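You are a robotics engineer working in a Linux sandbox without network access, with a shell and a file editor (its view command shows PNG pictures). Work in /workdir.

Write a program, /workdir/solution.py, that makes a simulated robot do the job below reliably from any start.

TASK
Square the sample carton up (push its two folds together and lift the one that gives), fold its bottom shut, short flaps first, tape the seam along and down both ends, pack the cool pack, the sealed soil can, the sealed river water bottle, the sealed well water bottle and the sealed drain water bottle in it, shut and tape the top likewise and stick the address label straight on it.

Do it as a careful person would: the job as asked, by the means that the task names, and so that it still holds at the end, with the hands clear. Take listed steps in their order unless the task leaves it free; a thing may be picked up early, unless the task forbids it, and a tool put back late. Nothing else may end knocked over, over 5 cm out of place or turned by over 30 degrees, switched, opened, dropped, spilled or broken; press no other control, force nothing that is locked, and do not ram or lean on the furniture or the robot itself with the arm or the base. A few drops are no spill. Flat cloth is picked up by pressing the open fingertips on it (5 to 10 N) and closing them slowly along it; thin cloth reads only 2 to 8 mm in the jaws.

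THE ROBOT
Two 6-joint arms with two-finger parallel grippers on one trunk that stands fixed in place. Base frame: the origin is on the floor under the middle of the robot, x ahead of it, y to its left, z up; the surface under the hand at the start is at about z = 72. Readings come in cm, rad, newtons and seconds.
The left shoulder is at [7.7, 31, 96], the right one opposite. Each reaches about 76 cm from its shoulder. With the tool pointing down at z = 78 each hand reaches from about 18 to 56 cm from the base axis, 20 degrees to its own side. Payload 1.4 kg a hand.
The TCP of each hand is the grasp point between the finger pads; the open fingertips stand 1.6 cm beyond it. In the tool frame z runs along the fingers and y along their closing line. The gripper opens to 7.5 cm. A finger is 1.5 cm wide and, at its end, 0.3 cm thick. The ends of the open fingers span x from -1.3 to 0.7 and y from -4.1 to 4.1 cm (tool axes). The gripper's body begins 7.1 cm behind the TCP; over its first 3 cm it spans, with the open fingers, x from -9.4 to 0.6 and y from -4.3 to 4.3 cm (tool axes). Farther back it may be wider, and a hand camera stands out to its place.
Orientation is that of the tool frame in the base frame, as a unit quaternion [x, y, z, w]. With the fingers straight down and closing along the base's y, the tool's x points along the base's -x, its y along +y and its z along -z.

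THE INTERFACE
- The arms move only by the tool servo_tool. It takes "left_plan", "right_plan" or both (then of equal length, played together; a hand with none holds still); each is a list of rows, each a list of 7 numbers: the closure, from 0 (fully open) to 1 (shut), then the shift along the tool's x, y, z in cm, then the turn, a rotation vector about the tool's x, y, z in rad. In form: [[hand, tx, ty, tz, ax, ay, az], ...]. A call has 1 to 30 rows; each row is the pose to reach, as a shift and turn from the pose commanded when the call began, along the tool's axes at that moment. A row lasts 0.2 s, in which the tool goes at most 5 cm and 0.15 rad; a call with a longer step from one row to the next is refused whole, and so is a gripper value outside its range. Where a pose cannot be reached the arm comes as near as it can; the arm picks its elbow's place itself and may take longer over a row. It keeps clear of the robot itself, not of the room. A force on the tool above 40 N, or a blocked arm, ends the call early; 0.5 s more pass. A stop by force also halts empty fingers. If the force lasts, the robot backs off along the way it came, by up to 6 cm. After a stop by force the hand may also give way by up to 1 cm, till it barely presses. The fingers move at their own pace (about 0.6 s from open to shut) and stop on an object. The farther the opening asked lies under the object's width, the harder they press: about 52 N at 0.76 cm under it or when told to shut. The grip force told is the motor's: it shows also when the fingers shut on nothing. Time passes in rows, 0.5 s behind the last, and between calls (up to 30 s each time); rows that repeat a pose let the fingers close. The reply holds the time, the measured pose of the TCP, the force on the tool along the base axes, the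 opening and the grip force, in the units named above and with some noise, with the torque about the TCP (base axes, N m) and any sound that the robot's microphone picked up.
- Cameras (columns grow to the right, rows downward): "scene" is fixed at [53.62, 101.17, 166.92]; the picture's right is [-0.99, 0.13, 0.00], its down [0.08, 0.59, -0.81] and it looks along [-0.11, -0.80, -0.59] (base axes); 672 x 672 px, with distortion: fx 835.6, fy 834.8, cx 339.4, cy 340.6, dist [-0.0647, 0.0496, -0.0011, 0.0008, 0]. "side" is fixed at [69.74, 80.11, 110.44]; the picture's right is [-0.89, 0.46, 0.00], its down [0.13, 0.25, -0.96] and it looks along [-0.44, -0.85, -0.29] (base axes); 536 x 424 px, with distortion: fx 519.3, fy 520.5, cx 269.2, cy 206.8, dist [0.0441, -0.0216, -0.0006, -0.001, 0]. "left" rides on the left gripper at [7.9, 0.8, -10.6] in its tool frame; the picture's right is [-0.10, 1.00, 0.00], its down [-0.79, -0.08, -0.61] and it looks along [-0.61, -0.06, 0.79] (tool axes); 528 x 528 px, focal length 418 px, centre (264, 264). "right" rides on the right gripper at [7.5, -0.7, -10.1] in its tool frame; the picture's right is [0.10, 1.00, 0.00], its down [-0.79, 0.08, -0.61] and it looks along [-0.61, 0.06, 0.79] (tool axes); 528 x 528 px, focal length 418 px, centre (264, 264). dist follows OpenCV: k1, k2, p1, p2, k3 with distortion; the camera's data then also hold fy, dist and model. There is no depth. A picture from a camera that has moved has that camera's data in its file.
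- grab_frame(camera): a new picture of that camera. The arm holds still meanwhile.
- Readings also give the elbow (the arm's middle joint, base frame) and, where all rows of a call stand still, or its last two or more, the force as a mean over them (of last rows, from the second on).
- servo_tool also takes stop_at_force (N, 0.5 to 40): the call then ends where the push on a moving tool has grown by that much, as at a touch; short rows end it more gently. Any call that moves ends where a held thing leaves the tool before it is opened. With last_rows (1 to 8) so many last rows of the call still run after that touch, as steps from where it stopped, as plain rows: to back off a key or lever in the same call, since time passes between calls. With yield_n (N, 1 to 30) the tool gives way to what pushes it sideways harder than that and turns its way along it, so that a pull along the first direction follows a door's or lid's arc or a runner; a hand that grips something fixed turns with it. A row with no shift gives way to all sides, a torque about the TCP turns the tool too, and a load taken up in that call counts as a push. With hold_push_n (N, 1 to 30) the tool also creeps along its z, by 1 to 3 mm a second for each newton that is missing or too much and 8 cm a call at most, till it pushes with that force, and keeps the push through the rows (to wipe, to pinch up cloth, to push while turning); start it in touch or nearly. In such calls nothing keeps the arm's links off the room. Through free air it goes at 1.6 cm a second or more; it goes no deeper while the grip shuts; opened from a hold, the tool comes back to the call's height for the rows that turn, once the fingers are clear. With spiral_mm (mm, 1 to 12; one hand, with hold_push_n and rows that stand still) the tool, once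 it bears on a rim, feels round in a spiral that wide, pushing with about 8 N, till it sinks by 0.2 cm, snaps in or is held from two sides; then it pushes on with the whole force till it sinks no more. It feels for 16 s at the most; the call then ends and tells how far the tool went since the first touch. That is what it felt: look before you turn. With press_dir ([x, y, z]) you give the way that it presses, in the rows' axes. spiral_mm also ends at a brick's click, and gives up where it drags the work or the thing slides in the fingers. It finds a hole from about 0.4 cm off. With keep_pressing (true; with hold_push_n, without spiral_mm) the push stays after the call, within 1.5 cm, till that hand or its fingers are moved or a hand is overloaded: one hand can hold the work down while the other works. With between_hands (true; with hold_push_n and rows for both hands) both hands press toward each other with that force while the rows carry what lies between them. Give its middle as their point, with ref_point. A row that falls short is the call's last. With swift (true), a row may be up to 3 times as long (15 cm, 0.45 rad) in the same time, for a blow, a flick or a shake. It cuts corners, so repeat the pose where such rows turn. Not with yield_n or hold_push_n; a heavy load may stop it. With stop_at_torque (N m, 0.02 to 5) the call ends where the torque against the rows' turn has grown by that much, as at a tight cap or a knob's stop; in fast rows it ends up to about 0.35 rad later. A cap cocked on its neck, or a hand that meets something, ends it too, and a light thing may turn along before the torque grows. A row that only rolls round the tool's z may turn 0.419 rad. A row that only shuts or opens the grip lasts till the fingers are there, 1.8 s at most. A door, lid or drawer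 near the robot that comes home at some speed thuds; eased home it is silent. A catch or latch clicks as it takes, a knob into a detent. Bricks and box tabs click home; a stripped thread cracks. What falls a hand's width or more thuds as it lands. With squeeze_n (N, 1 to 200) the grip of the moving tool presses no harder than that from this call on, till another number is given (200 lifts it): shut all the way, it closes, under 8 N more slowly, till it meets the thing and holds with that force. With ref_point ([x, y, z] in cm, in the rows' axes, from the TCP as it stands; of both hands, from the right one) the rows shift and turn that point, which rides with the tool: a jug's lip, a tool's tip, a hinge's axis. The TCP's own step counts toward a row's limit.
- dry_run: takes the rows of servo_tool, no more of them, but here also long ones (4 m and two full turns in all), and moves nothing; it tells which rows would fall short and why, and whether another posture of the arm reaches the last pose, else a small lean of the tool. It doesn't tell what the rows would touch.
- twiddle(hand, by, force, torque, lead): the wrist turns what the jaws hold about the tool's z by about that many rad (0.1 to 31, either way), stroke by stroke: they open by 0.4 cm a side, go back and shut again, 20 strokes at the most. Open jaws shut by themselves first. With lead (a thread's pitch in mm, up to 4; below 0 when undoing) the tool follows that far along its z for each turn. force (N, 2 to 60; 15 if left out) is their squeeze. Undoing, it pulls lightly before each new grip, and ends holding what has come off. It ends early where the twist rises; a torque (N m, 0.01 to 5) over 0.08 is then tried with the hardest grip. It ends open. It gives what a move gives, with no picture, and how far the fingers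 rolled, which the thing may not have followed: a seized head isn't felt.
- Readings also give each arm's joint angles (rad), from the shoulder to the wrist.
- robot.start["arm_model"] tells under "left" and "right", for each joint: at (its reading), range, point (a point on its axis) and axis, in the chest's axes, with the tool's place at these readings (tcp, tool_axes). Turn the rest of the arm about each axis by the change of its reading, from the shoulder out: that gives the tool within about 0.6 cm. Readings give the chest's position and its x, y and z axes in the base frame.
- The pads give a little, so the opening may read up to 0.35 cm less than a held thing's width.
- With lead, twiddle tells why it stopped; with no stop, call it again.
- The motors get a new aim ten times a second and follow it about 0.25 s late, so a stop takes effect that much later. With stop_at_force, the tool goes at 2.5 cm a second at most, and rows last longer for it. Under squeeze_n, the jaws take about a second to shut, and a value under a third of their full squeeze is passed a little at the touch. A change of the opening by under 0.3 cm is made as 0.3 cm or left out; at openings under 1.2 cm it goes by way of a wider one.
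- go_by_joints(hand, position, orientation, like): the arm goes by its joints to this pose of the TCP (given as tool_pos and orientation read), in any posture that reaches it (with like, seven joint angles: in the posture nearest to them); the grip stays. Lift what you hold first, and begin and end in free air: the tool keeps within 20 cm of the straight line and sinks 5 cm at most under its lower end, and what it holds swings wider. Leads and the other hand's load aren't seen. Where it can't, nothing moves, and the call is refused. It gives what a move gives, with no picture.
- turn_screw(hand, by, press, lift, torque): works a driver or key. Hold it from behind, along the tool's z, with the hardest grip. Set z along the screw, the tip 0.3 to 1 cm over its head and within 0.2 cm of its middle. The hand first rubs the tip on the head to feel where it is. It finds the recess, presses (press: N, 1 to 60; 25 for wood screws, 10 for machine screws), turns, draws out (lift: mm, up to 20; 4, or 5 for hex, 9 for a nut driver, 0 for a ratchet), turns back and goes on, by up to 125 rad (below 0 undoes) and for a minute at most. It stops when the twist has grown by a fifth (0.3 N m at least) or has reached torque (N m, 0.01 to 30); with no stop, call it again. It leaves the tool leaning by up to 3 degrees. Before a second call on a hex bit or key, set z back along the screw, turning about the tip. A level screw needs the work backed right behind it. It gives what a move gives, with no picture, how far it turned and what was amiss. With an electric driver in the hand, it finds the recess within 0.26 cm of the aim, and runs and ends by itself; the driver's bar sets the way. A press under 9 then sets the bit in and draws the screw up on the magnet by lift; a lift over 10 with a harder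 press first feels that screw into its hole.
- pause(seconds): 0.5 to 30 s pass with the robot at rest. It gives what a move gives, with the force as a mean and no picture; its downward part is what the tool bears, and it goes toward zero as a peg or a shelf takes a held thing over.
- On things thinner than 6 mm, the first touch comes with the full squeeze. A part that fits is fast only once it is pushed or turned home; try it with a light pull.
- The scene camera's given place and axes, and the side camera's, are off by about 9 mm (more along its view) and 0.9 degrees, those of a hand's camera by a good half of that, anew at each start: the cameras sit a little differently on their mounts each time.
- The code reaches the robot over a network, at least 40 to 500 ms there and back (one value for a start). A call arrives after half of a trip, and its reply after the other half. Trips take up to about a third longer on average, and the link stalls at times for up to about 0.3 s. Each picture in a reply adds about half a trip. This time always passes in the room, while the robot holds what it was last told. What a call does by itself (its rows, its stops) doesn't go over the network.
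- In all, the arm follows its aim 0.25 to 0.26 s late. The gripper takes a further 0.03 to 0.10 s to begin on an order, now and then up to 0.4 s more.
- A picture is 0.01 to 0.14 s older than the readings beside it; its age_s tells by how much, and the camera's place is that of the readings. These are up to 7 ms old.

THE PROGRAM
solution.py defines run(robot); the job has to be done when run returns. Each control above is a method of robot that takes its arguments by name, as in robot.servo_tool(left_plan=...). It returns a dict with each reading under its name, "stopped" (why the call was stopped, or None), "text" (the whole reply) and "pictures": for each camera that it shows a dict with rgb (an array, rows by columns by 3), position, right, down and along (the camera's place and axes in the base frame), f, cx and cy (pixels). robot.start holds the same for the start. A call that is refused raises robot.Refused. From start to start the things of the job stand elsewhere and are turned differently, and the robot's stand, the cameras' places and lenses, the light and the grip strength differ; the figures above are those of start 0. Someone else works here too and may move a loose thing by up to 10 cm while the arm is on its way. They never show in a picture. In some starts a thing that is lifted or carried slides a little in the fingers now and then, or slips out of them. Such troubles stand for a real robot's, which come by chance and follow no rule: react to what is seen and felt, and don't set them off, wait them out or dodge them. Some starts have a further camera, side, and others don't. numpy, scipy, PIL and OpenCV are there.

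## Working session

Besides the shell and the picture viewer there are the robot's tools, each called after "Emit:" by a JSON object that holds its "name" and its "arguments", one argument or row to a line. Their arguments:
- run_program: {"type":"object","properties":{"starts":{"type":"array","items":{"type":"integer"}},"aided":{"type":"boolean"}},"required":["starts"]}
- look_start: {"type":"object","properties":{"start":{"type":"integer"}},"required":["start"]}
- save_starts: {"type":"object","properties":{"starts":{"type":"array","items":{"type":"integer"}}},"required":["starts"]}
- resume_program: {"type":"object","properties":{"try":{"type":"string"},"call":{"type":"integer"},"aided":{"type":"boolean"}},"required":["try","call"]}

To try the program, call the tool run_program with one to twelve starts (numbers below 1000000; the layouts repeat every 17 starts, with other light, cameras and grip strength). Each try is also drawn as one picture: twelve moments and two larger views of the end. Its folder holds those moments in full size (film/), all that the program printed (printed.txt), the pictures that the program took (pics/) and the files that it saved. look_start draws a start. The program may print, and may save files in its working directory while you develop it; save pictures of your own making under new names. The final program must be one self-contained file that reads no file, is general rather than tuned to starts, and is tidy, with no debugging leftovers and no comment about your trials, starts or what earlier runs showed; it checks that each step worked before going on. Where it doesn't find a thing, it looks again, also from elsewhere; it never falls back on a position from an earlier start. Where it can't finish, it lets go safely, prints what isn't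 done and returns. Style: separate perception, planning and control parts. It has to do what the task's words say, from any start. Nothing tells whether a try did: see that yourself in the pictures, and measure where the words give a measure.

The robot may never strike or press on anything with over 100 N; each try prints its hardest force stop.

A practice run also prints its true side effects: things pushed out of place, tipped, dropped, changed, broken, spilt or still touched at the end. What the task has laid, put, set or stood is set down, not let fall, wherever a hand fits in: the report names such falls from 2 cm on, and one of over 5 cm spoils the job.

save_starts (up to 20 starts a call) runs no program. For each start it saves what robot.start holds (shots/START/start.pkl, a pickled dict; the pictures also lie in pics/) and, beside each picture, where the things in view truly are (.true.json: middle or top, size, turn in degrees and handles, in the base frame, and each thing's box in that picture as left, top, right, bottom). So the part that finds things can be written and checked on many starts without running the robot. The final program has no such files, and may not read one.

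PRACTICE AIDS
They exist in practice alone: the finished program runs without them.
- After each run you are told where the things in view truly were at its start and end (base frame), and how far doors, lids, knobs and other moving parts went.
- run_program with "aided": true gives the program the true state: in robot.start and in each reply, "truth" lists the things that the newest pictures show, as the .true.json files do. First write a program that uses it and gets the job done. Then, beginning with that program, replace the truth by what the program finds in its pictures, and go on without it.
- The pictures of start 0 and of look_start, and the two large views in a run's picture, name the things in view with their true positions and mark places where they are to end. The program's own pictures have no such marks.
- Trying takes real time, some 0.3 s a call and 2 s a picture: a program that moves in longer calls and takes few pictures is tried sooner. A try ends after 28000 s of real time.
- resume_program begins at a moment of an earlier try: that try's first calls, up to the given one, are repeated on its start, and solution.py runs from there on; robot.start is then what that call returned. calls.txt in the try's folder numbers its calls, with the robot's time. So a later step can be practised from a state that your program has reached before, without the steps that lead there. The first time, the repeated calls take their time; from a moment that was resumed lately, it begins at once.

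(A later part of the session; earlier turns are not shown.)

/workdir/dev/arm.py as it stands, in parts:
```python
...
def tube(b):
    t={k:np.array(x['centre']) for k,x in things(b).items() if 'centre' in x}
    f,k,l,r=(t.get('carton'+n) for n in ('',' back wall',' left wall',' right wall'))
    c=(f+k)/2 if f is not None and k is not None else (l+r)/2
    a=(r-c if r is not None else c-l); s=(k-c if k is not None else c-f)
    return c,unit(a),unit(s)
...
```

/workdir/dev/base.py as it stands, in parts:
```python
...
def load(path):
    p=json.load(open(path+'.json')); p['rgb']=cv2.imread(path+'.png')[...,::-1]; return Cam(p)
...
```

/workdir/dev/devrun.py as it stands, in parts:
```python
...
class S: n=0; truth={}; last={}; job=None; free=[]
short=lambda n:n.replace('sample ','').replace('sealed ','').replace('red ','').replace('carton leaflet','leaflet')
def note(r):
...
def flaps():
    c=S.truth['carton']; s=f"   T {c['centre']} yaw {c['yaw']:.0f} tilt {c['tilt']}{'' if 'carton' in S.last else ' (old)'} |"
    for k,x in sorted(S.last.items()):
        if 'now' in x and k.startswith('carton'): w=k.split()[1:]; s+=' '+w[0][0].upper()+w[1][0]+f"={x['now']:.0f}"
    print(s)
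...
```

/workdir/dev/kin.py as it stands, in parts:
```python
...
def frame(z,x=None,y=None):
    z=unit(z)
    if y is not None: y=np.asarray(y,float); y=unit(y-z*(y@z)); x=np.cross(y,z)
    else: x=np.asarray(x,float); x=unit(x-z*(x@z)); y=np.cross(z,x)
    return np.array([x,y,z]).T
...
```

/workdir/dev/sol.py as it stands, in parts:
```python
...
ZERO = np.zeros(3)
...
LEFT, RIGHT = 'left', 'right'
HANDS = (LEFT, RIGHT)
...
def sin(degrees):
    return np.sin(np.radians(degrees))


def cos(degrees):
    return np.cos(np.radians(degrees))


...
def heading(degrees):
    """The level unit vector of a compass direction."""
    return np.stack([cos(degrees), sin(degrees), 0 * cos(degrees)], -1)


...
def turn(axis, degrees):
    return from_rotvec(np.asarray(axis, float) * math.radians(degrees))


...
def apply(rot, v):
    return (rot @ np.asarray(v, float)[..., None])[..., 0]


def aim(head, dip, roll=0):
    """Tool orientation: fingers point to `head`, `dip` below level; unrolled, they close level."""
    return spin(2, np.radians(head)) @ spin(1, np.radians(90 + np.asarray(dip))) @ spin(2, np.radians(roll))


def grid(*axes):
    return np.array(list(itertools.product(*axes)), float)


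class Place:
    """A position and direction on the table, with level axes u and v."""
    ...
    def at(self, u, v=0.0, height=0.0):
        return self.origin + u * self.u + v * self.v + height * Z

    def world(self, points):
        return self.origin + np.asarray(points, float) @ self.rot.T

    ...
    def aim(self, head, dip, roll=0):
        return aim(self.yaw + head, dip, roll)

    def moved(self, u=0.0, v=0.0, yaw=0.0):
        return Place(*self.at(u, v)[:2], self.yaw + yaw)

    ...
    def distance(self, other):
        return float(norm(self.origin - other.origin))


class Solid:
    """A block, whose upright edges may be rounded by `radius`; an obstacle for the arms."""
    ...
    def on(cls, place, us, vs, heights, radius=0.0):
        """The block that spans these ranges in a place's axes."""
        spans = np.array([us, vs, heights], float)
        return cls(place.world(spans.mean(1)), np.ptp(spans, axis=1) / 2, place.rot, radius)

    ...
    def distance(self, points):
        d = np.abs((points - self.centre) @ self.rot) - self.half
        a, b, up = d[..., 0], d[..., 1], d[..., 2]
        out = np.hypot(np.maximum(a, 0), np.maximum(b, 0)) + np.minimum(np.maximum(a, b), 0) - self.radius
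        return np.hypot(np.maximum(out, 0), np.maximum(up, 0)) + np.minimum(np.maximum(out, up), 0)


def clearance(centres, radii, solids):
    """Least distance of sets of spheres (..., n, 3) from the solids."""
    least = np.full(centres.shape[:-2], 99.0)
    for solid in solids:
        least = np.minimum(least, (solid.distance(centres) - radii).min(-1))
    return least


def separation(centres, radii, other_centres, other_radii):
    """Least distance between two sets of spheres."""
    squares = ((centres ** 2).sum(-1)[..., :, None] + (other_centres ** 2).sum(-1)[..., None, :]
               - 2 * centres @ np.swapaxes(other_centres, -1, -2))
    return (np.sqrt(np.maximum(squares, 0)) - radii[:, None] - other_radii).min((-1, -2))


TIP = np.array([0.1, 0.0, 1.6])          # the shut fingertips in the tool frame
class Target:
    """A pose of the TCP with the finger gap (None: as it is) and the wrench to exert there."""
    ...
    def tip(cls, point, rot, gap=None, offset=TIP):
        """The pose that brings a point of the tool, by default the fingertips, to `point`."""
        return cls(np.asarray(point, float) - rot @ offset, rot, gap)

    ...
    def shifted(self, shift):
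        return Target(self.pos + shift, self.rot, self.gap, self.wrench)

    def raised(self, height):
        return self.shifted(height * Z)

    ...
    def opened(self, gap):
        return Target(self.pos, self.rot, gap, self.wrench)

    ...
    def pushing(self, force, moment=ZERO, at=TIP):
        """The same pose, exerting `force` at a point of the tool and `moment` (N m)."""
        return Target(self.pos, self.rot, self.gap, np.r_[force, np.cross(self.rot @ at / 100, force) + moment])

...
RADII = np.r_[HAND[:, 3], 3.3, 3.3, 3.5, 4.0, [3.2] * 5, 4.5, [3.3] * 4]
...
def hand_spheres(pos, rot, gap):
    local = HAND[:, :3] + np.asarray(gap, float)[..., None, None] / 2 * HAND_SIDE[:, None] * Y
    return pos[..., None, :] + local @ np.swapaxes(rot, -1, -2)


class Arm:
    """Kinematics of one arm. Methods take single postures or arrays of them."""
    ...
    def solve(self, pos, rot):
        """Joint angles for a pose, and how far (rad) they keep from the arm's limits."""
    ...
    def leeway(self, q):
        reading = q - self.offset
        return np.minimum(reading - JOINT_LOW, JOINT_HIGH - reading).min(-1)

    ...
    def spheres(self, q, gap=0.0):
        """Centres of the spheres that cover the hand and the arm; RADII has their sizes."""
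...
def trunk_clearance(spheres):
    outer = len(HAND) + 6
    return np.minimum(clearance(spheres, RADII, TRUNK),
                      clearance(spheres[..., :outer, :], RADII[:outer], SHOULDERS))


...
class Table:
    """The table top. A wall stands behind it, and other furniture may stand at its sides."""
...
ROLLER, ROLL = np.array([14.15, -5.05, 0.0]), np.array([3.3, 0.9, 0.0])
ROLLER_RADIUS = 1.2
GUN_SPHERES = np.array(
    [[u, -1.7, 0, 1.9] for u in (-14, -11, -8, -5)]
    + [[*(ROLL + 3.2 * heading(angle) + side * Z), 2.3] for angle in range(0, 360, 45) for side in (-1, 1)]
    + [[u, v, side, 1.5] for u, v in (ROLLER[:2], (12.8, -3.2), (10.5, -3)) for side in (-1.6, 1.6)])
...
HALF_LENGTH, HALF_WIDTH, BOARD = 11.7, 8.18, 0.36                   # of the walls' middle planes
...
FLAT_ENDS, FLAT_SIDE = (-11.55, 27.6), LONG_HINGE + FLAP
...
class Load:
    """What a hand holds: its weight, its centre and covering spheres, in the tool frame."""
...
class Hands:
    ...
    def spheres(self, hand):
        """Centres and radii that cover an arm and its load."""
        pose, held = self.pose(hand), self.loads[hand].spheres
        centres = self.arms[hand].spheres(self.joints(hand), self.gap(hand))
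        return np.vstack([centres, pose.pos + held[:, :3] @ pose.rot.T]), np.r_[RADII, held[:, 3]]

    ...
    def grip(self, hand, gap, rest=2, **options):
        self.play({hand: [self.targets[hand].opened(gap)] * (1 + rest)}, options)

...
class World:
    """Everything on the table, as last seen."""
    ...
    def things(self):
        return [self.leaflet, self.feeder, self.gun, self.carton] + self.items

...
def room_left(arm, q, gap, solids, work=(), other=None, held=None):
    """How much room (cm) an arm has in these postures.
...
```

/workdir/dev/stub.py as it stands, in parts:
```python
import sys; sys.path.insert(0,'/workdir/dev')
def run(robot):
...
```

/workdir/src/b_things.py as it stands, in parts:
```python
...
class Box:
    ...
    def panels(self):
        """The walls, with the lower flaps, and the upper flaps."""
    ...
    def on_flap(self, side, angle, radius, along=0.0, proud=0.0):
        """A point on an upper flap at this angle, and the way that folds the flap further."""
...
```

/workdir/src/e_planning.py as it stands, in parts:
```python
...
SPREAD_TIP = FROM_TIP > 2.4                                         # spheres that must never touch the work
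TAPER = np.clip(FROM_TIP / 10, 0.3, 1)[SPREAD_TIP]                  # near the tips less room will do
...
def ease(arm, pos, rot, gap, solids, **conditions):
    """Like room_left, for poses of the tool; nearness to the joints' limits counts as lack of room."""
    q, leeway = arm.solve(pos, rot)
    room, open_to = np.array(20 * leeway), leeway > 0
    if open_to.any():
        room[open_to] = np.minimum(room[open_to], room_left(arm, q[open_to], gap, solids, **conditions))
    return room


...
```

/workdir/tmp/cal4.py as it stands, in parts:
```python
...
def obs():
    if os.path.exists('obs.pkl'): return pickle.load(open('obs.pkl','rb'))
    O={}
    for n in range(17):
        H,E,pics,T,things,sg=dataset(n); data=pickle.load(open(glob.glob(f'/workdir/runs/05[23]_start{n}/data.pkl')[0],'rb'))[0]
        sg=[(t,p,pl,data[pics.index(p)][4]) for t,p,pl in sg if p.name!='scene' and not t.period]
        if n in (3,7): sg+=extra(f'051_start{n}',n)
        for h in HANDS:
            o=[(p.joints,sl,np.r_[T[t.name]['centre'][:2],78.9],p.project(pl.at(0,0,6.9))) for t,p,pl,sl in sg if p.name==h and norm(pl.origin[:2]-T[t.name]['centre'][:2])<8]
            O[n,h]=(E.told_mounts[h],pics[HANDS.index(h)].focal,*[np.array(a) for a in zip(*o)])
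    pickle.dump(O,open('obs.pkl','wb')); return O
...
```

```bash
cd /workdir; cat > src/f_motions.py <<'EOF'
# ---- the hands' motions

HOME = Place()
PAD = np.array([0.0, 0.0, 0.8])          # between the pads, near the fingertips


class Motion:
    """A step of one hand. way(subject, *style) gives its targets; the styles come best first."""

    def __init__(self, hand, way, *choices):
        self.hand, self.way, self.styles = hand, way, list(itertools.product(*choices))

    def ease(self, arm, subject, solids, frames=(HOME,), **conditions):
        """The least room along each style's way, if the subject were shifted and turned by each frame."""
        ways = [self.way(subject, *style) for style in self.styles]
        pos = np.array([[target.pos for target in way] for way in ways]) - HOME.origin
        rot = np.array([[target.rot for target in way] for way in ways])
        gap = max(target.gap for way in ways for target in way)
        rooms = []
        for batch in np.array_split(frames, 1 + len(frames) * pos.size // 30000):
            origins = np.array([frame.origin for frame in batch])[:, None, None]
            axes = np.array([frame.rot for frame in batch])[:, None, None]
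            rooms.append(ease(arm, origins + apply(axes, pos), axes @ rot, gap, solids, **conditions).min(-1))
        return np.vstack(rooms)

    def best(self, rooms):
        """The index of the first style that has about as much room as is of use."""
        return (np.minimum(rooms, 3) - 0.4 * np.linspace(0, 1, len(self.styles))).argmax(-1)


def finger(side, gap):
    """The end of one open finger, in the tool frame."""
    return TIP + side * gap / 2 * Y


# Squaring up. The subject is the flat carton's place.

def stop_fold(flat, head, dip, roll):
    rot = flat.aim(head, dip, roll)
    return [Target.tip(flat.at(FLAT_ENDS[0] + u, 0, height), rot, 0) for u, height in ((-2.4, 4), (-2.4, 0), (0.2, 0))]


def fold_arc(flat, angle, radius):
    return flat.at(HALF_LENGTH + radius * cos(angle), 0, radius * sin(angle))


def lift_fold(flat, head, dip, roll):
    points = [flat.at(FLAT_ENDS[1] + 2.4, 0, height) for height in (4, 0)]
    points += [fold_arc(flat, angle, 15.8) for angle in (0, 55, 110)] + [fold_arc(flat, 40, 21)]
    return [Target.tip(point, flat.aim(180 + head, dip, roll), 0) for point in points]


STOP_FOLD = Motion(LEFT, stop_fold, (0, -20, 20), (52,), (90, -90))
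LIFT_FOLD = Motion(RIGHT, lift_fold, (0, -20, 20), (52,), (90, -90))

# Standing up. The fingers fork the upper wall's flap, the lower one lifts it, then both pinch it.

FORK_DEPTH = 3.8


def raised_flap(box, tilt, dip, roll):
    """The hand at the flap while the tube is tipped up about its far end."""
    rise, reach = 2 * HALF_WIDTH * sin(box.shear), 2 * FLAT_SIDE - FORK_DEPTH
    point = box.place.at(1.4 * HALF_WIDTH * cos(box.shear), FLAT_SIDE - reach * cos(tilt) + rise * sin(tilt),
                         reach * sin(tilt) + rise * cos(tilt))
    gap = 0.9 + 1.15 * FORK_DEPTH * sin(max(0, dip - tilt))
    return Target.tip(point, box.place.aim(90, dip, roll), gap, finger(-np.sign(roll), gap))


def fork_flap(box, dip, roll):
    hooked = raised_flap(box, 0, dip, roll)
    under = hooked.opened(hooked.gap + 2.2).shifted(-0.5 * Z)
    outside = under.shifted(-(FORK_DEPTH + 2) * box.place.v)
    return [outside.raised(7), outside, under] + [raised_flap(box, tilt, max(dip, tilt), roll)
                                                  for tilt in (0, 12, 24, 36, 48)]


def set_upright(box, _, roll, dip=78):
    """The hand that pinches the far flap of a standing tube, which leans back till it is let go."""
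    foot = box.place.world(-HALF_WIDTH * heading(box.shear))
    held = raised_flap(box, dip, dip, roll)
    return [held.shifted(foot - box.place.at(0, FLAT_SIDE)).opened(0)]


FORK_FLAP = {hand: Motion(hand, fork_flap, (30, 45), (90, -90)) for hand in HANDS}
SET_UPRIGHT = {hand: Motion(hand, set_upright, (30, 45), (90, -90)) for hand in HANDS}

# Folding. The subject is the standing box.

END = {LEFT: LEFT_END, RIGHT: RIGHT_END}
OUTWARD = {LEFT: -1, RIGHT: 1}


def pinch_end(box, hand):
    """A short flap between the fingers. The two hands stand askew, so that a push squares the tube."""
    place, sign = box.place, OUTWARD[hand]
    point = place.at(sign * HALF_LENGTH, 0, box.top + 5.4) + (2 * sign - 1) * heading(place.yaw + box.shear)
    return Target.tip(point, place.aim(box.shear, 52), 0)


def on_short_flap(box, hand, angle, head, roll, radius=6.2):
    """The shut fingertips on a short flap, and the way to push."""
    point, push = box.on_flap(END[hand], angle, radius, proud=0.5)
    rot = box.place.aim(END[hand] + 180 - OUTWARD[hand] * head, np.interp(angle, (0, 90, 110), (48, 66, 72)), roll)
    return Target.tip(point, rot, 0), push


def fold_short(hand):
    return lambda box, head, roll: [on_short_flap(box, hand, angle, head, roll)[0] for angle in (-20, 45, 108)]


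def back_wall(hand):
    def way(box, head, dip):
        sign = OUTWARD[hand]
        rot = box.place.aim(END[hand] + 180 - sign * head, dip)
        return [Target.tip(box.place.at(sign * (HALF_LENGTH + off), 0, box.top - 2.2 + up), rot, 0)
                for off, up in ((4, 2), (0.5, 0))]
    return way


FOLD_SHORT = {hand: Motion(hand, fold_short(hand), (0, 20, 40, 55, 70), (0, 30, -30, 60, -60)) for hand in HANDS}
BACK_WALL = {hand: Motion(hand, back_wall(hand), (0, 25, 50, 70), (40, 55)) for hand in HANDS}

SKI = np.array([-4.95, 0, -1.2])         # the middle of the fingers' slanted edge


def ski(box, head, lean):
    """The fingers' slanted edge comes down across both short flaps."""
    rot = turn(box.place.u, lean) @ box.place.aim(head, 90 + 31.6)
    return [Target.tip(box.place.at(0, -2.6, box.top + height), rot, 0, SKI) for height in (10, -0.7)]


def on_long_flap(box, side, angle, dip=10, inward=2.5):
    """The hand that pinches a long flap at its left end and turns with it."""
    sign = 1 if side == FAR_SIDE else -1
    point = box.on_flap(side, angle, 5.8, sign * (HALF_LENGTH - 0.35 - inward))[0]
    return Target.tip(point, turn(box.place.u, sign * angle) @ box.place.aim(0, dip), 0)


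def roll_long(side):
    return lambda box, dip: [on_long_flap(box, side, 0, dip, -3).opened(4.5)] + [
        on_long_flap(box, side, angle, dip) for angle in (0, 40, 75)]


def over_long_flap(box, side, angle, u, rot, gap=0.0):
    point, push = box.on_flap(side, angle, 5.9, -u if side == FAR_SIDE else u, 0.5)
    return Target.tip(point, rot, gap, finger(1, gap)), push


def shut_long(side, u):
    return lambda box, head, dip: [over_long_flap(box, side, angle, u, box.place.aim(head, dip))[0]
                                   for angle in (15, 90)]


SKI_ON = Motion(RIGHT, ski, (0, 180), (0, 8, 15))
ROLL_LONG = {side: Motion(LEFT, roll_long(side), (10, 17, 25)) for side in (FAR_SIDE, NEAR_SIDE)}
SHUT_LONG = {LEFT: Motion(LEFT, shut_long(FAR_SIDE, -5), (0,), (35, 45)),
             RIGHT: Motion(RIGHT, shut_long(NEAR_SIDE, 1), (135, 110, 90), (45, 60))}

# Taping, from the right end to the left.

GUN_GRIP = Target([-5.2, -1.7, -0.6], aim(0, 75, 180), 0)           # in the gun's frame
TAPE_DOWN, START_LEAN, END_LEAN, CUT_LEAN = 4.8, 10, 58, 36
ROLLER_U = HALF_LENGTH + BOARD / 2 + ROLLER_RADIUS


def in_hand(grip, points):
    return (points - grip.pos) @ grip.rot


def gun_load(grip=GUN_GRIP):
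    return Load(4.0, in_hand(grip, 2.5 * X), np.c_[in_hand(grip, GUN_SPHERES[:, :3]), GUN_SPHERES[:, 3]])


def roller_at(box, u, height, lean, force=ZERO, grip=GUN_GRIP):
    """The hand when the roller's middle is here, over the seam, and the handle leans the way it goes."""
    axes = box.place.rot @ np.array([sin(lean) * X - cos(lean) * Z, cos(lean) * X + sin(lean) * Z, -Y]).T
    roller = in_hand(grip, ROLLER)
    return Target.tip(box.place.at(u, 0, box.top + height), axes @ grip.rot, 0, roller).pushing(force, at=roller)


def tape_seam(box):
    return [roller_at(box, *stop) for stop in (
        (ROLLER_U + 3, -TAPE_DOWN, START_LEAN), (ROLLER_U, 4, START_LEAN), (-ROLLER_U, 2, END_LEAN),
        (-ROLLER_U - 1, -TAPE_DOWN, END_LEAN), (-ROLLER_U - 3, -TAPE_DOWN, CUT_LEAN))]


def pin_down(box, u, head, dip, roll):
    return [Target.tip(box.place.at(u, 5.2, box.top + height), box.place.aim(head, dip, roll), 0) for height in (5, 0)]


TAPE_SEAM = Motion(RIGHT, tape_seam)
PIN_DOWN = Motion(LEFT, pin_down, (2, -2), (-45, -65, -85), (55, 40), (0, 45, -45))

# Turning over, between two fingertips on the left wall and one on the right wall.

DRIVE_GAP = 5.5


def drive(axis, twist, dip):
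    """The left hand at a point of the left wall, turned about the box's length."""
    return Target.tip(axis.at(-HALF_LENGTH - 0.5), turn(axis.u, twist) @ axis.aim(0, dip), DRIVE_GAP)


def drive_turn(box, dip, middle):
    return [drive(box.place, middle + twist, dip).raised(height)
            for twist, height in ((-45, 8.3), (45, 6.5), (0, 15.5))]


def pivot(box, head, dip, roll):
    rot = box.place.aim(180 - head, dip, roll)
    return [Target.tip(box.place.at(HALF_LENGTH + off, 0, height), rot, 0)
            for off, height in ((3, 12), (0.5, 6.5), (0.5, 15.5))]


DRIVE = Motion(LEFT, drive_turn, (35, 45, 55), (0, 10, -10))
PIVOT = Motion(RIGHT, pivot, (20, 35, 50, 65), (45, 60), (0, 45, -45, 90, -90))
EOF
dev/build; cat > tmp/plan.py <<'EOF'
import sys,glob,pickle,time; sys.path.insert(0,'/workdir/dev')
from sol import *
np.set_printoptions(precision=1,suppress=True,linewidth=220)
short=lambda n:n.replace('sample ','').replace('sealed ','').replace('red ','').replace('carton leaflet','leaflet')
ARMS={h:Arm(h) for h in HANDS}
def world_of(n):
    T={short(k):v for k,v in pickle.load(open(glob.glob(f'/workdir/runs/05[23]_start{n}/data.pkl')[0],'rb'))[2].items()}; w=World()
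    for t in w.things():
        if t.name in T: t.place=Place(*T[t.name]['centre'][:2],T[t.name]['yaw'])
    tb=Place(*w.gun.place.origin[:2],round((w.gun.place.yaw-10)/45)*45).moved(8.35,35); w.table=Table(tb,np.array([32,55])); w.leaflet.place=tb.moved(20.1,-25.4,-90)
    return w
EOF
cat > tmp/p1.py <<'EOF'
from plan import *
def show(name,m,sub,work=(),top=4,**k):
    r=m.ease(ARMS[m.hand],sub,[],work=work,**k)[0]; o=np.argsort(-np.minimum(r,3)+.4*np.linspace(0,1,len(r)))[:top]
    print(f'  {name}',' '.join(f'{m.styles[i]}:{r[i]:.1f}' for i in o))
for W in (Place(42,-15,-50),):
  for fl in (True,False):
    b=Box(W,90,on_flaps=fl); print(W.numbers,fl); P=b.panels()
    for h in HANDS:
        own=SIDES.index(END[h])*2+1; w=[p for i,p in enumerate(P) if i!=own]
        show('short '+h,FOLD_SHORT[h],b,w); show('back '+h,BACK_WALL[h],b,P)
    show('ski',SKI_ON,b,[P[3],P[7]]); show('far',ROLL_LONG[90],b,P[::2]); show('near',ROLL_LONG[270],b,P[::2])
    for h in HANDS: show('shut '+h,SHUT_LONG[h],b,P[::2])
    show('tape',TAPE_SEAM,b,held=gun_load().spheres)
    oth=[]
    for t in tape_seam(b)[2:]:
        q=ARMS[RIGHT].solve(t.pos,t.rot)[0]; g=gun_load().spheres; oth.append((np.vstack([ARMS[RIGHT].spheres(q),t.pos+g[:,:3]@t.rot.T]),np.r_[RADII,g[:,3]]))
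    show('pin',PIN_DOWN,b,P[::2],top=8,other=(np.vstack([o[0] for o in oth]),np.concatenate([o[1] for o in oth])))
    show('drive',DRIVE,b,[Solid.on(W,(-11.9,11.9),(-14,14),(0,30))]); show('pivot',PIVOT,b,[Solid.on(W,(-11.9,11.9),(-14,14),(0,30))],top=8)
EOF
cd tmp; python3 p1.py
```

```text
[ 42. -15. -50.] True
  short left (0, 0):3.1 (20, 0):2.0 (40, 0):1.2 (20, 30):0.7
  back left (0, 40):-1.0 (25, 40):-1.3 (50, 40):-1.6 (0, 55):-2.3
  short right (55, -30):1.5 (70, 0):0.7 (70, 60):0.5 (70, 30):0.5
  back right (50, 40):-1.6 (70, 40):-2.3 (50, 55):-2.6 (70, 55):-2.7
  ski (180, 0):0.5 (180, 8):-0.5 (0, 8):-0.9 (0, 15):-1.4
  far (25,):-2.3 (17,):-3.0 (10,):-3.4
  near (25,):-2.3 (17,):-3.0 (10,):-3.4
  shut left (0, 35):5.3 (0, 45):6.5
  shut right (135, 45):4.6 (135, 60):7.1 (110, 45):6.0 (110, 60):7.4
  tape ():3.6
  pin (-2, -45, 40, 0):1.9 (-2, -45, 40, -45):1.7 (2, -45, 40, 45):0.9 (2, -45, 40, 0):0.3 (-2, -45, 40, 45):0.3 (-2, -45, 55, 45):0.3 (-2, -65, 40, 45):-0.9 (-2, -45, 55, 0):-1.7
  drive (35, 0):-0.3 (35, -10):-0.3 (45, 0):-2.2 (45, 10):-2.2
  pivot (50, 45, 45):0.2 (35, 45, 45):-0.3 (35, 60, 90):-0.7 (65, 45, 45):-1.0 (35, 60, 45):-1.3 (50, 60, 45):-1.3 (50, 45, 90):-1.6 (65, 60, 45):-2.0
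[ 42. -15. -50.] False
  short left (0, 0):3.1 (20, 0):2.0 (40, 30):1.5 (55, 30):1.5
  back left (0, 40):-1.0 (25, 40):-1.4 (0, 55):-2.3 (70, 40):-2.3
  short right (55, -30):1.5 (40, 0):1.2 (70, 0):0.7 (70, 60):0.5
  back right (50, 40):-1.6 (70, 40):-2.3 (50, 55):-2.6 (25, 55):-2.7
  ski (0, 0):0.5 (180, 0):0.5 (0, 8):-0.5 (180, 8):-0.5
  far (17,):-1.2 (25,):-2.3 (10,):-3.5
  near (17,):-2.5 (25,):-2.3 (10,):-3.9
  shut left (0, 35):5.3 (0, 45):6.5
  shut right (135, 45):4.6 (135, 60):7.1 (110, 45):6.0 (110, 60):7.4
  tape ():-0.1
  pin (2, -45, 40, 45):3.3 (-2, -45, 40, 0):4.5 (2, -45, 40, 0):2.8 (-2, -45, 40, -45):3.4 (-2, -45, 55, 0):2.7 (2, -45, 55, 45):1.6 (-2, -45, 55, 45):1.7 (2, -45, 40, -45):1.2
  drive (35, 0):-0.3 (35, -10):-0.3 (45, 0):-2.2 (45, 10):-2.2
  pivot (50, 45, 45):0.2 (35, 45, 45):-0.3 (35, 60, 90):-0.7 (65, 45, 45):-1.0 (35, 60, 45):-1.3 (50, 60, 45):-1.3 (50, 45, 90):-1.6 (65, 60, 45):-2.0
```

```bash
cd /workdir; cat >> tmp/plan.py <<'EOF'
def why(h,t,solids=(),work=(),other=None,held=None,tag=''):
    arm=ARMS[h]; q,lee=arm.solve(t.pos,t.rot); S=arm.spheres(q,t.gap); o,r=S[SPREAD_TIP],RADII[SPREAD_TIP]; d={'ik':20*lee,'trunk':trunk_clearance(S)-1.5,'table':((o[:,2]-r-72)/TAPER).min()}
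    if len(solids): d['solids']=clearance(S,RADII,solids)
    if len(work):
        m=np.array([(s.distance(o)-r)/TAPER for s in work]); i,k=np.unravel_index(m.argmin(),m.shape); k=np.flatnonzero(SPREAD_TIP)[k]; d[f'work{i}@{HAND[k,:3] if k<len(HAND) else k}']=m.min()
    if other is not None: d['other']=separation(S,RADII,*other)
    d['all']=room_left(arm,q,t.gap,solids,work,other,held)
    print('   ',tag,{k:round(float(v),1) for k,v in d.items() if v<3},np.degrees(q).round())
EOF
cat > tmp/p2.py <<'EOF'
from plan import *
W=Place(42,-15,-50)
for fl in (True,False):
    b=Box(W,90,on_flaps=fl); P=b.panels()
    for t in roll_long(90)(b,17): why(LEFT,t,work=P[::2],tag='far')
    for t in roll_long(270)(b,17)[-1:]: why(LEFT,t,work=P[::2],tag='near')
    for hd in (0,180): why(RIGHT,ski(b,hd,0)[1],work=[P[3],P[7]],tag='ski')
for t in tape_seam(b): why(RIGHT,t,held=gun_load().spheres,tag='tape')
EOF
cd tmp; python3 p2.py
```

```text
    far {} [ 36.  -4. 143. -31.  77.  -4.]
    far {} [ 38.   8. 131. -31.  79.  -4.]
    far {} [ 55.  13. 136. -46. 106. -37.]
    far {'work2@[-0.6 -0.9 -2.9]': 1.0, 'all': 1.0} [ 64.  33. 138. -76. 120. -73.]
    near {'work2@[-0.6  0.9 -2.9]': 1.0, 'all': 1.0} [ 41.  33. 139. -77.  64.  74.]
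    ski {'work1@[-4.4 -3.  -7.6]': 0.5, 'all': 0.5} [11. 36. 84. 76. 63. 57.]
    ski {'work1@[-4.4  3.  -7.6]': 0.5, 'all': 0.5} [ 33.  21. 107.  48. 121. -98.]
    far {} [ 36.  13. 150. -56.  77.  -4.]
    far {} [ 38.  22. 137. -51.  79.  -4.]
    far {} [ 55.  30. 139. -66. 106. -37.]
    far {'ik': -1.2, 'trunk': -2.8, 'work2@[-0.6 -0.9 -2.9]': 1.0, 'all': -2.8} [ 64.  53. 134. -91. 120. -73.]
    near {'ik': -1.7, 'trunk': 2.6, 'work2@[-0.6  0.9 -2.9]': 1.0, 'all': 1.0} [ 41.  53. 135. -93.  64.  74.]
    ski {'work1@[-7.8 -3.  -7.6]': 0.5, 'all': 0.5} [11. 43. 91. 62. 63. 57.]
    ski {'work1@[-4.4  3.  -7.6]': 0.5, 'all': 0.5} [ 33.  30. 114.  32. 121. -98.]
    tape {} [ -9.  10. 126. -26.  46. -25.]
    tape {} [ -5.  -2. 118.  -6.  49. -24.]
    tape {} [ 86.  12. 136. -44. 147. -46.]
    tape {'trunk': -0.1, 'all': -0.1} [ 87.  27. 138. -60. 149. -46.]
    tape {} [ 78.   5. 144. -41. 136. -24.]
```

```bash
cd /workdir; python3 - <<'EOF'
p='src/e_planning.py'; s=open(p).read()
s=s.replace("""    room, open_to = np.array(20 * leeway), leeway > 0
    if open_to.any():
        room[open_to] = np.minimum(room[open_to], room_left(arm, q[open_to], gap, solids, **conditions))""","""    room, able, gap = np.array(20 * leeway), leeway > 0, np.broadcast_to(gap, leeway.shape)
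    if able.any():
        room[able] = np.minimum(room[able], room_left(arm, q[able], gap[able], solids, **conditions))""")
open(p,'w').write(s)
p='src/f_motions.py'; s=open(p).read()
s=s.replace("gap = max(target.gap for way in ways for target in way)","gap = np.array([[target.gap for target in way] for way in ways])")
s=s.replace("(0, 25, 50, 70), (40, 55))","(0, 25, 50, 70), (28, 40, 55), (0, 60, -60))").replace("back_wall(hand):\n    def way(box, head, dip):","back_wall(hand):\n    def way(box, head, dip, roll):").replace("180 - sign * head, dip)","180 - sign * head, dip, roll)")
s=s.replace("(10, 17, 25))","(12, 20, 28))").replace("for angle in (0, 40, 75)]","for angle in (0, 40, 72)]").replace("(35, 45, 55), (0, 10, -10))","(25, 30, 35), (0, 10, -10))").replace("(20, 35, 50, 65), (45, 60), (0, 45, -45, 90, -90))","(20, 35, 50, 65), (30, 45, 55), (0, 30, 60, 90))")
open(p,'w').write(s)
EOF
dev/build; cat > tmp/p3.py <<'EOF'
from plan import *
Ws=[Place(*p) for p in grid((38,42,46,50),(-6,-14,-22),(-45,-55,-65))]
cols={}
def add(name,m,sub,work=(),**k):
    loc=np.array([min(min(((s.distance(hand_spheres(t.pos,t.rot,t.gap)[SPREAD_TIP[:len(HAND)]])-RADII[:len(HAND)][SPREAD_TIP[:len(HAND)]])/TAPER[:SPREAD_TIP[:len(HAND)].sum()]).min() for s in work) for t in m.way(sub,*st)) if len(work) else 9 for st in m.styles])
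    r=m.ease(ARMS[m.hand],sub,[],Ws,**k); r[:,loc<0.3]=-9; cols[name]=r.max(1)
for fl in (True,False):
    b=Box(HOME,90,on_flaps=fl); P=b.panels(); x='I' if fl else 'U'
    for h in HANDS:
        own=SIDES.index(END[h])*2+1; w=[p for i,p in enumerate(P) if i!=own]
        add(x+'sh'+h[0],FOLD_SHORT[h],b,w); add(x+'bk'+h[0],BACK_WALL[h],b,P)
    add(x+'ski',SKI_ON,b); add(x+'far',ROLL_LONG[90],b); add(x+'nea',ROLL_LONG[270],b)
    add(x+'tap',TAPE_SEAM,b,held=gun_load().spheres)
K=[Solid.on(HOME,(-11.9,11.9),(-14,14),(0,30))]; add('driv',DRIVE,b,K); add('piv',PIVOT,b,K)
print(' '*12,' '.join(f'{k:>4}' for k in cols))
for i,w in enumerate(Ws): print('%3d %3d %3d '%tuple(w.numbers),' '.join(f'{c[i]:4.1f}' if c[i]<3 else '   .' for c in cols.values()))
EOF
cd tmp; python3 p3.py
```

```text
             Ishl Ibkl Ishr Ibkr Iski Ifar Inea Itap Ushl Ubkl Ushr Ubkr Uski Ufar Unea Utap driv  piv
 38  -6 -45     .    .    .    .    .    .    . -1.0    .  0.8    .    .    . -0.5 -3.2 -1.0 -1.4    .
 38  -6 -55     .    .    .    .    .    .    .  2.1    .  1.8    .    .    . -4.3 -1.0 -0.2 -0.3    .
 38  -6 -65     .    .    .    .    .  3.0    .  2.3    .    .    .    .    . -6.5 -0.2 -0.9  0.5    .
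 38 -14 -45     .    .    .    .    .    .    . -1.6    .  0.8    .    .    . -1.8 -1.6 -1.6 -1.4    .
 38 -14 -55     .    .    .    .    .    .    .  1.2    .  1.8    .    .    . -1.5 -1.0 -0.2 -0.3    .
 38 -14 -65     .    .    .    .    .    .    .    .    .    .    .    .    . -0.5 -0.2 -0.2  1.4    .
 38 -22 -45  -2.7    .    . -3.8  1.7    .    . -0.0  1.6  0.8    .  2.1    . -1.8 -1.6 -0.2 -1.4    .
 38 -22 -55  -2.1    .    .  3.0    .    .    .  1.5  2.1  1.8    .    .    . -1.5 -1.0 -0.2 -0.3    .
 38 -22 -65     .    .    .    .    .    .    .    .    .    .    .    .    . -0.6 -0.2 -0.2  1.4    .
 42  -6 -45     .    .    .    .    .    .    .  2.1    .    .    .    .    . -0.1 -1.0 -0.2  0.2    .
 42  -6 -55     .    .    .    .    .    .    .    .    .    .    .    .    . -2.9 -0.1  0.1  1.9    .
 42  -6 -65     .    .    .    .    .    .    .    .    .    .    .    .    . -4.2    .  1.8  2.5    .
 42 -14 -45     .    .    . -1.4    .    .    .  2.4    .    .    .    .    . -0.7 -1.0 -0.2  0.2    .
 42 -14 -55     .    .    .    .    .    .    .    .    .    .    .    .    . -0.6 -0.1  0.1  1.9    .
 42 -14 -65     .    .    .    .    .    .    .    .    .    .    .    .    .  0.4    .  1.8    .    .
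 42 -22 -45  -6.3    .    . -6.5  0.5    .    .    . -2.5    .    . -3.6    . -0.5 -1.0 -0.2  0.2 -2.2
 42 -22 -55  -0.8    .    .  0.2    .    .    .    .  0.2    .    .    .    . -0.2 -0.1  0.1  1.9    .
 42 -22 -65  -0.1    .    .    .    .    .    .    .    .    .    .    .    .  1.0    .  1.8    .    .
 46  -6 -45     .    .    . -1.9    .    .    .    .    .    .    .  0.6    .  0.2  0.6  1.5  2.6    .
 46  -6 -55     .    .    .    .    .    .    .    .    .    .    .    .    . -1.3    .  2.9    .    .
 46  -6 -65     .    .    .    .    .    .    .    .    .    .    .    .    . -1.9    .    .    .    .
 46 -14 -45   0.8    .    . -6.9    .    .    .    .    .    .    . -3.7    .  0.8  0.6  1.5    . -1.5
 46 -14 -55     .    .    .    .    .    .    .    .    .    .    .    .    .  1.6    .  2.9    .    .
 46 -14 -65     .    .    .    .    .    .    .    .    .    .    .    .    .  2.3    .    .    .    .
 46 -22 -45  -6.3    .    . -9.0 -0.5    .    .    . -4.1    .    . -9.0  1.9  1.2  0.6  1.5    . -7.0
 46 -22 -55  -5.0    .    . -3.9    .    .    .    . -0.9    .    . -0.7    .  2.2    .  2.9    .  2.2
 46 -22 -65  -4.5    .    .    .    .    .    .    . -0.5    .    .    .    .    .    .    .    .    .
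 50  -6 -45     .    .  3.0 -9.0    .    .    .    .    .    .    . -7.3    .  2.2    .    .    . -2.7
 50  -6 -55     .    .    .    .    .    .    .    .    .    .    .    .    .  0.6    .    .    .    .
 50  -6 -65     .    .    .    .    .    .    .    .    .    .    .    .    .  0.3    .    .    .    .
 50 -14 -45   0.3    .  0.4 -9.0  2.9    .    .    .  0.3    .    . -9.0  2.9    .    .    .    . -7.6
 50 -14 -55   1.8    .    . -3.3    .    .    .    .    .    .    . -0.8    .    .    .    .    .    .
 50 -14 -65   1.6    .    .    .    .    .    .    .    .    .    .    .    .    .    .    .    .    .
 50 -22 -45  -9.0    . -3.1 -9.0 -1.1    .    .    . -6.7    .  2.7 -9.0 -0.9    .    .    .    . -9.0
 50 -22 -55  -9.0    .    . -9.0    .    .    .    . -5.6    .    . -7.7    .    .    .    .    . -4.1
 50 -22 -65  -9.0    .    . -0.1    .    .    .    . -5.4    .    .  2.4    .    .    .    .    .    .
```

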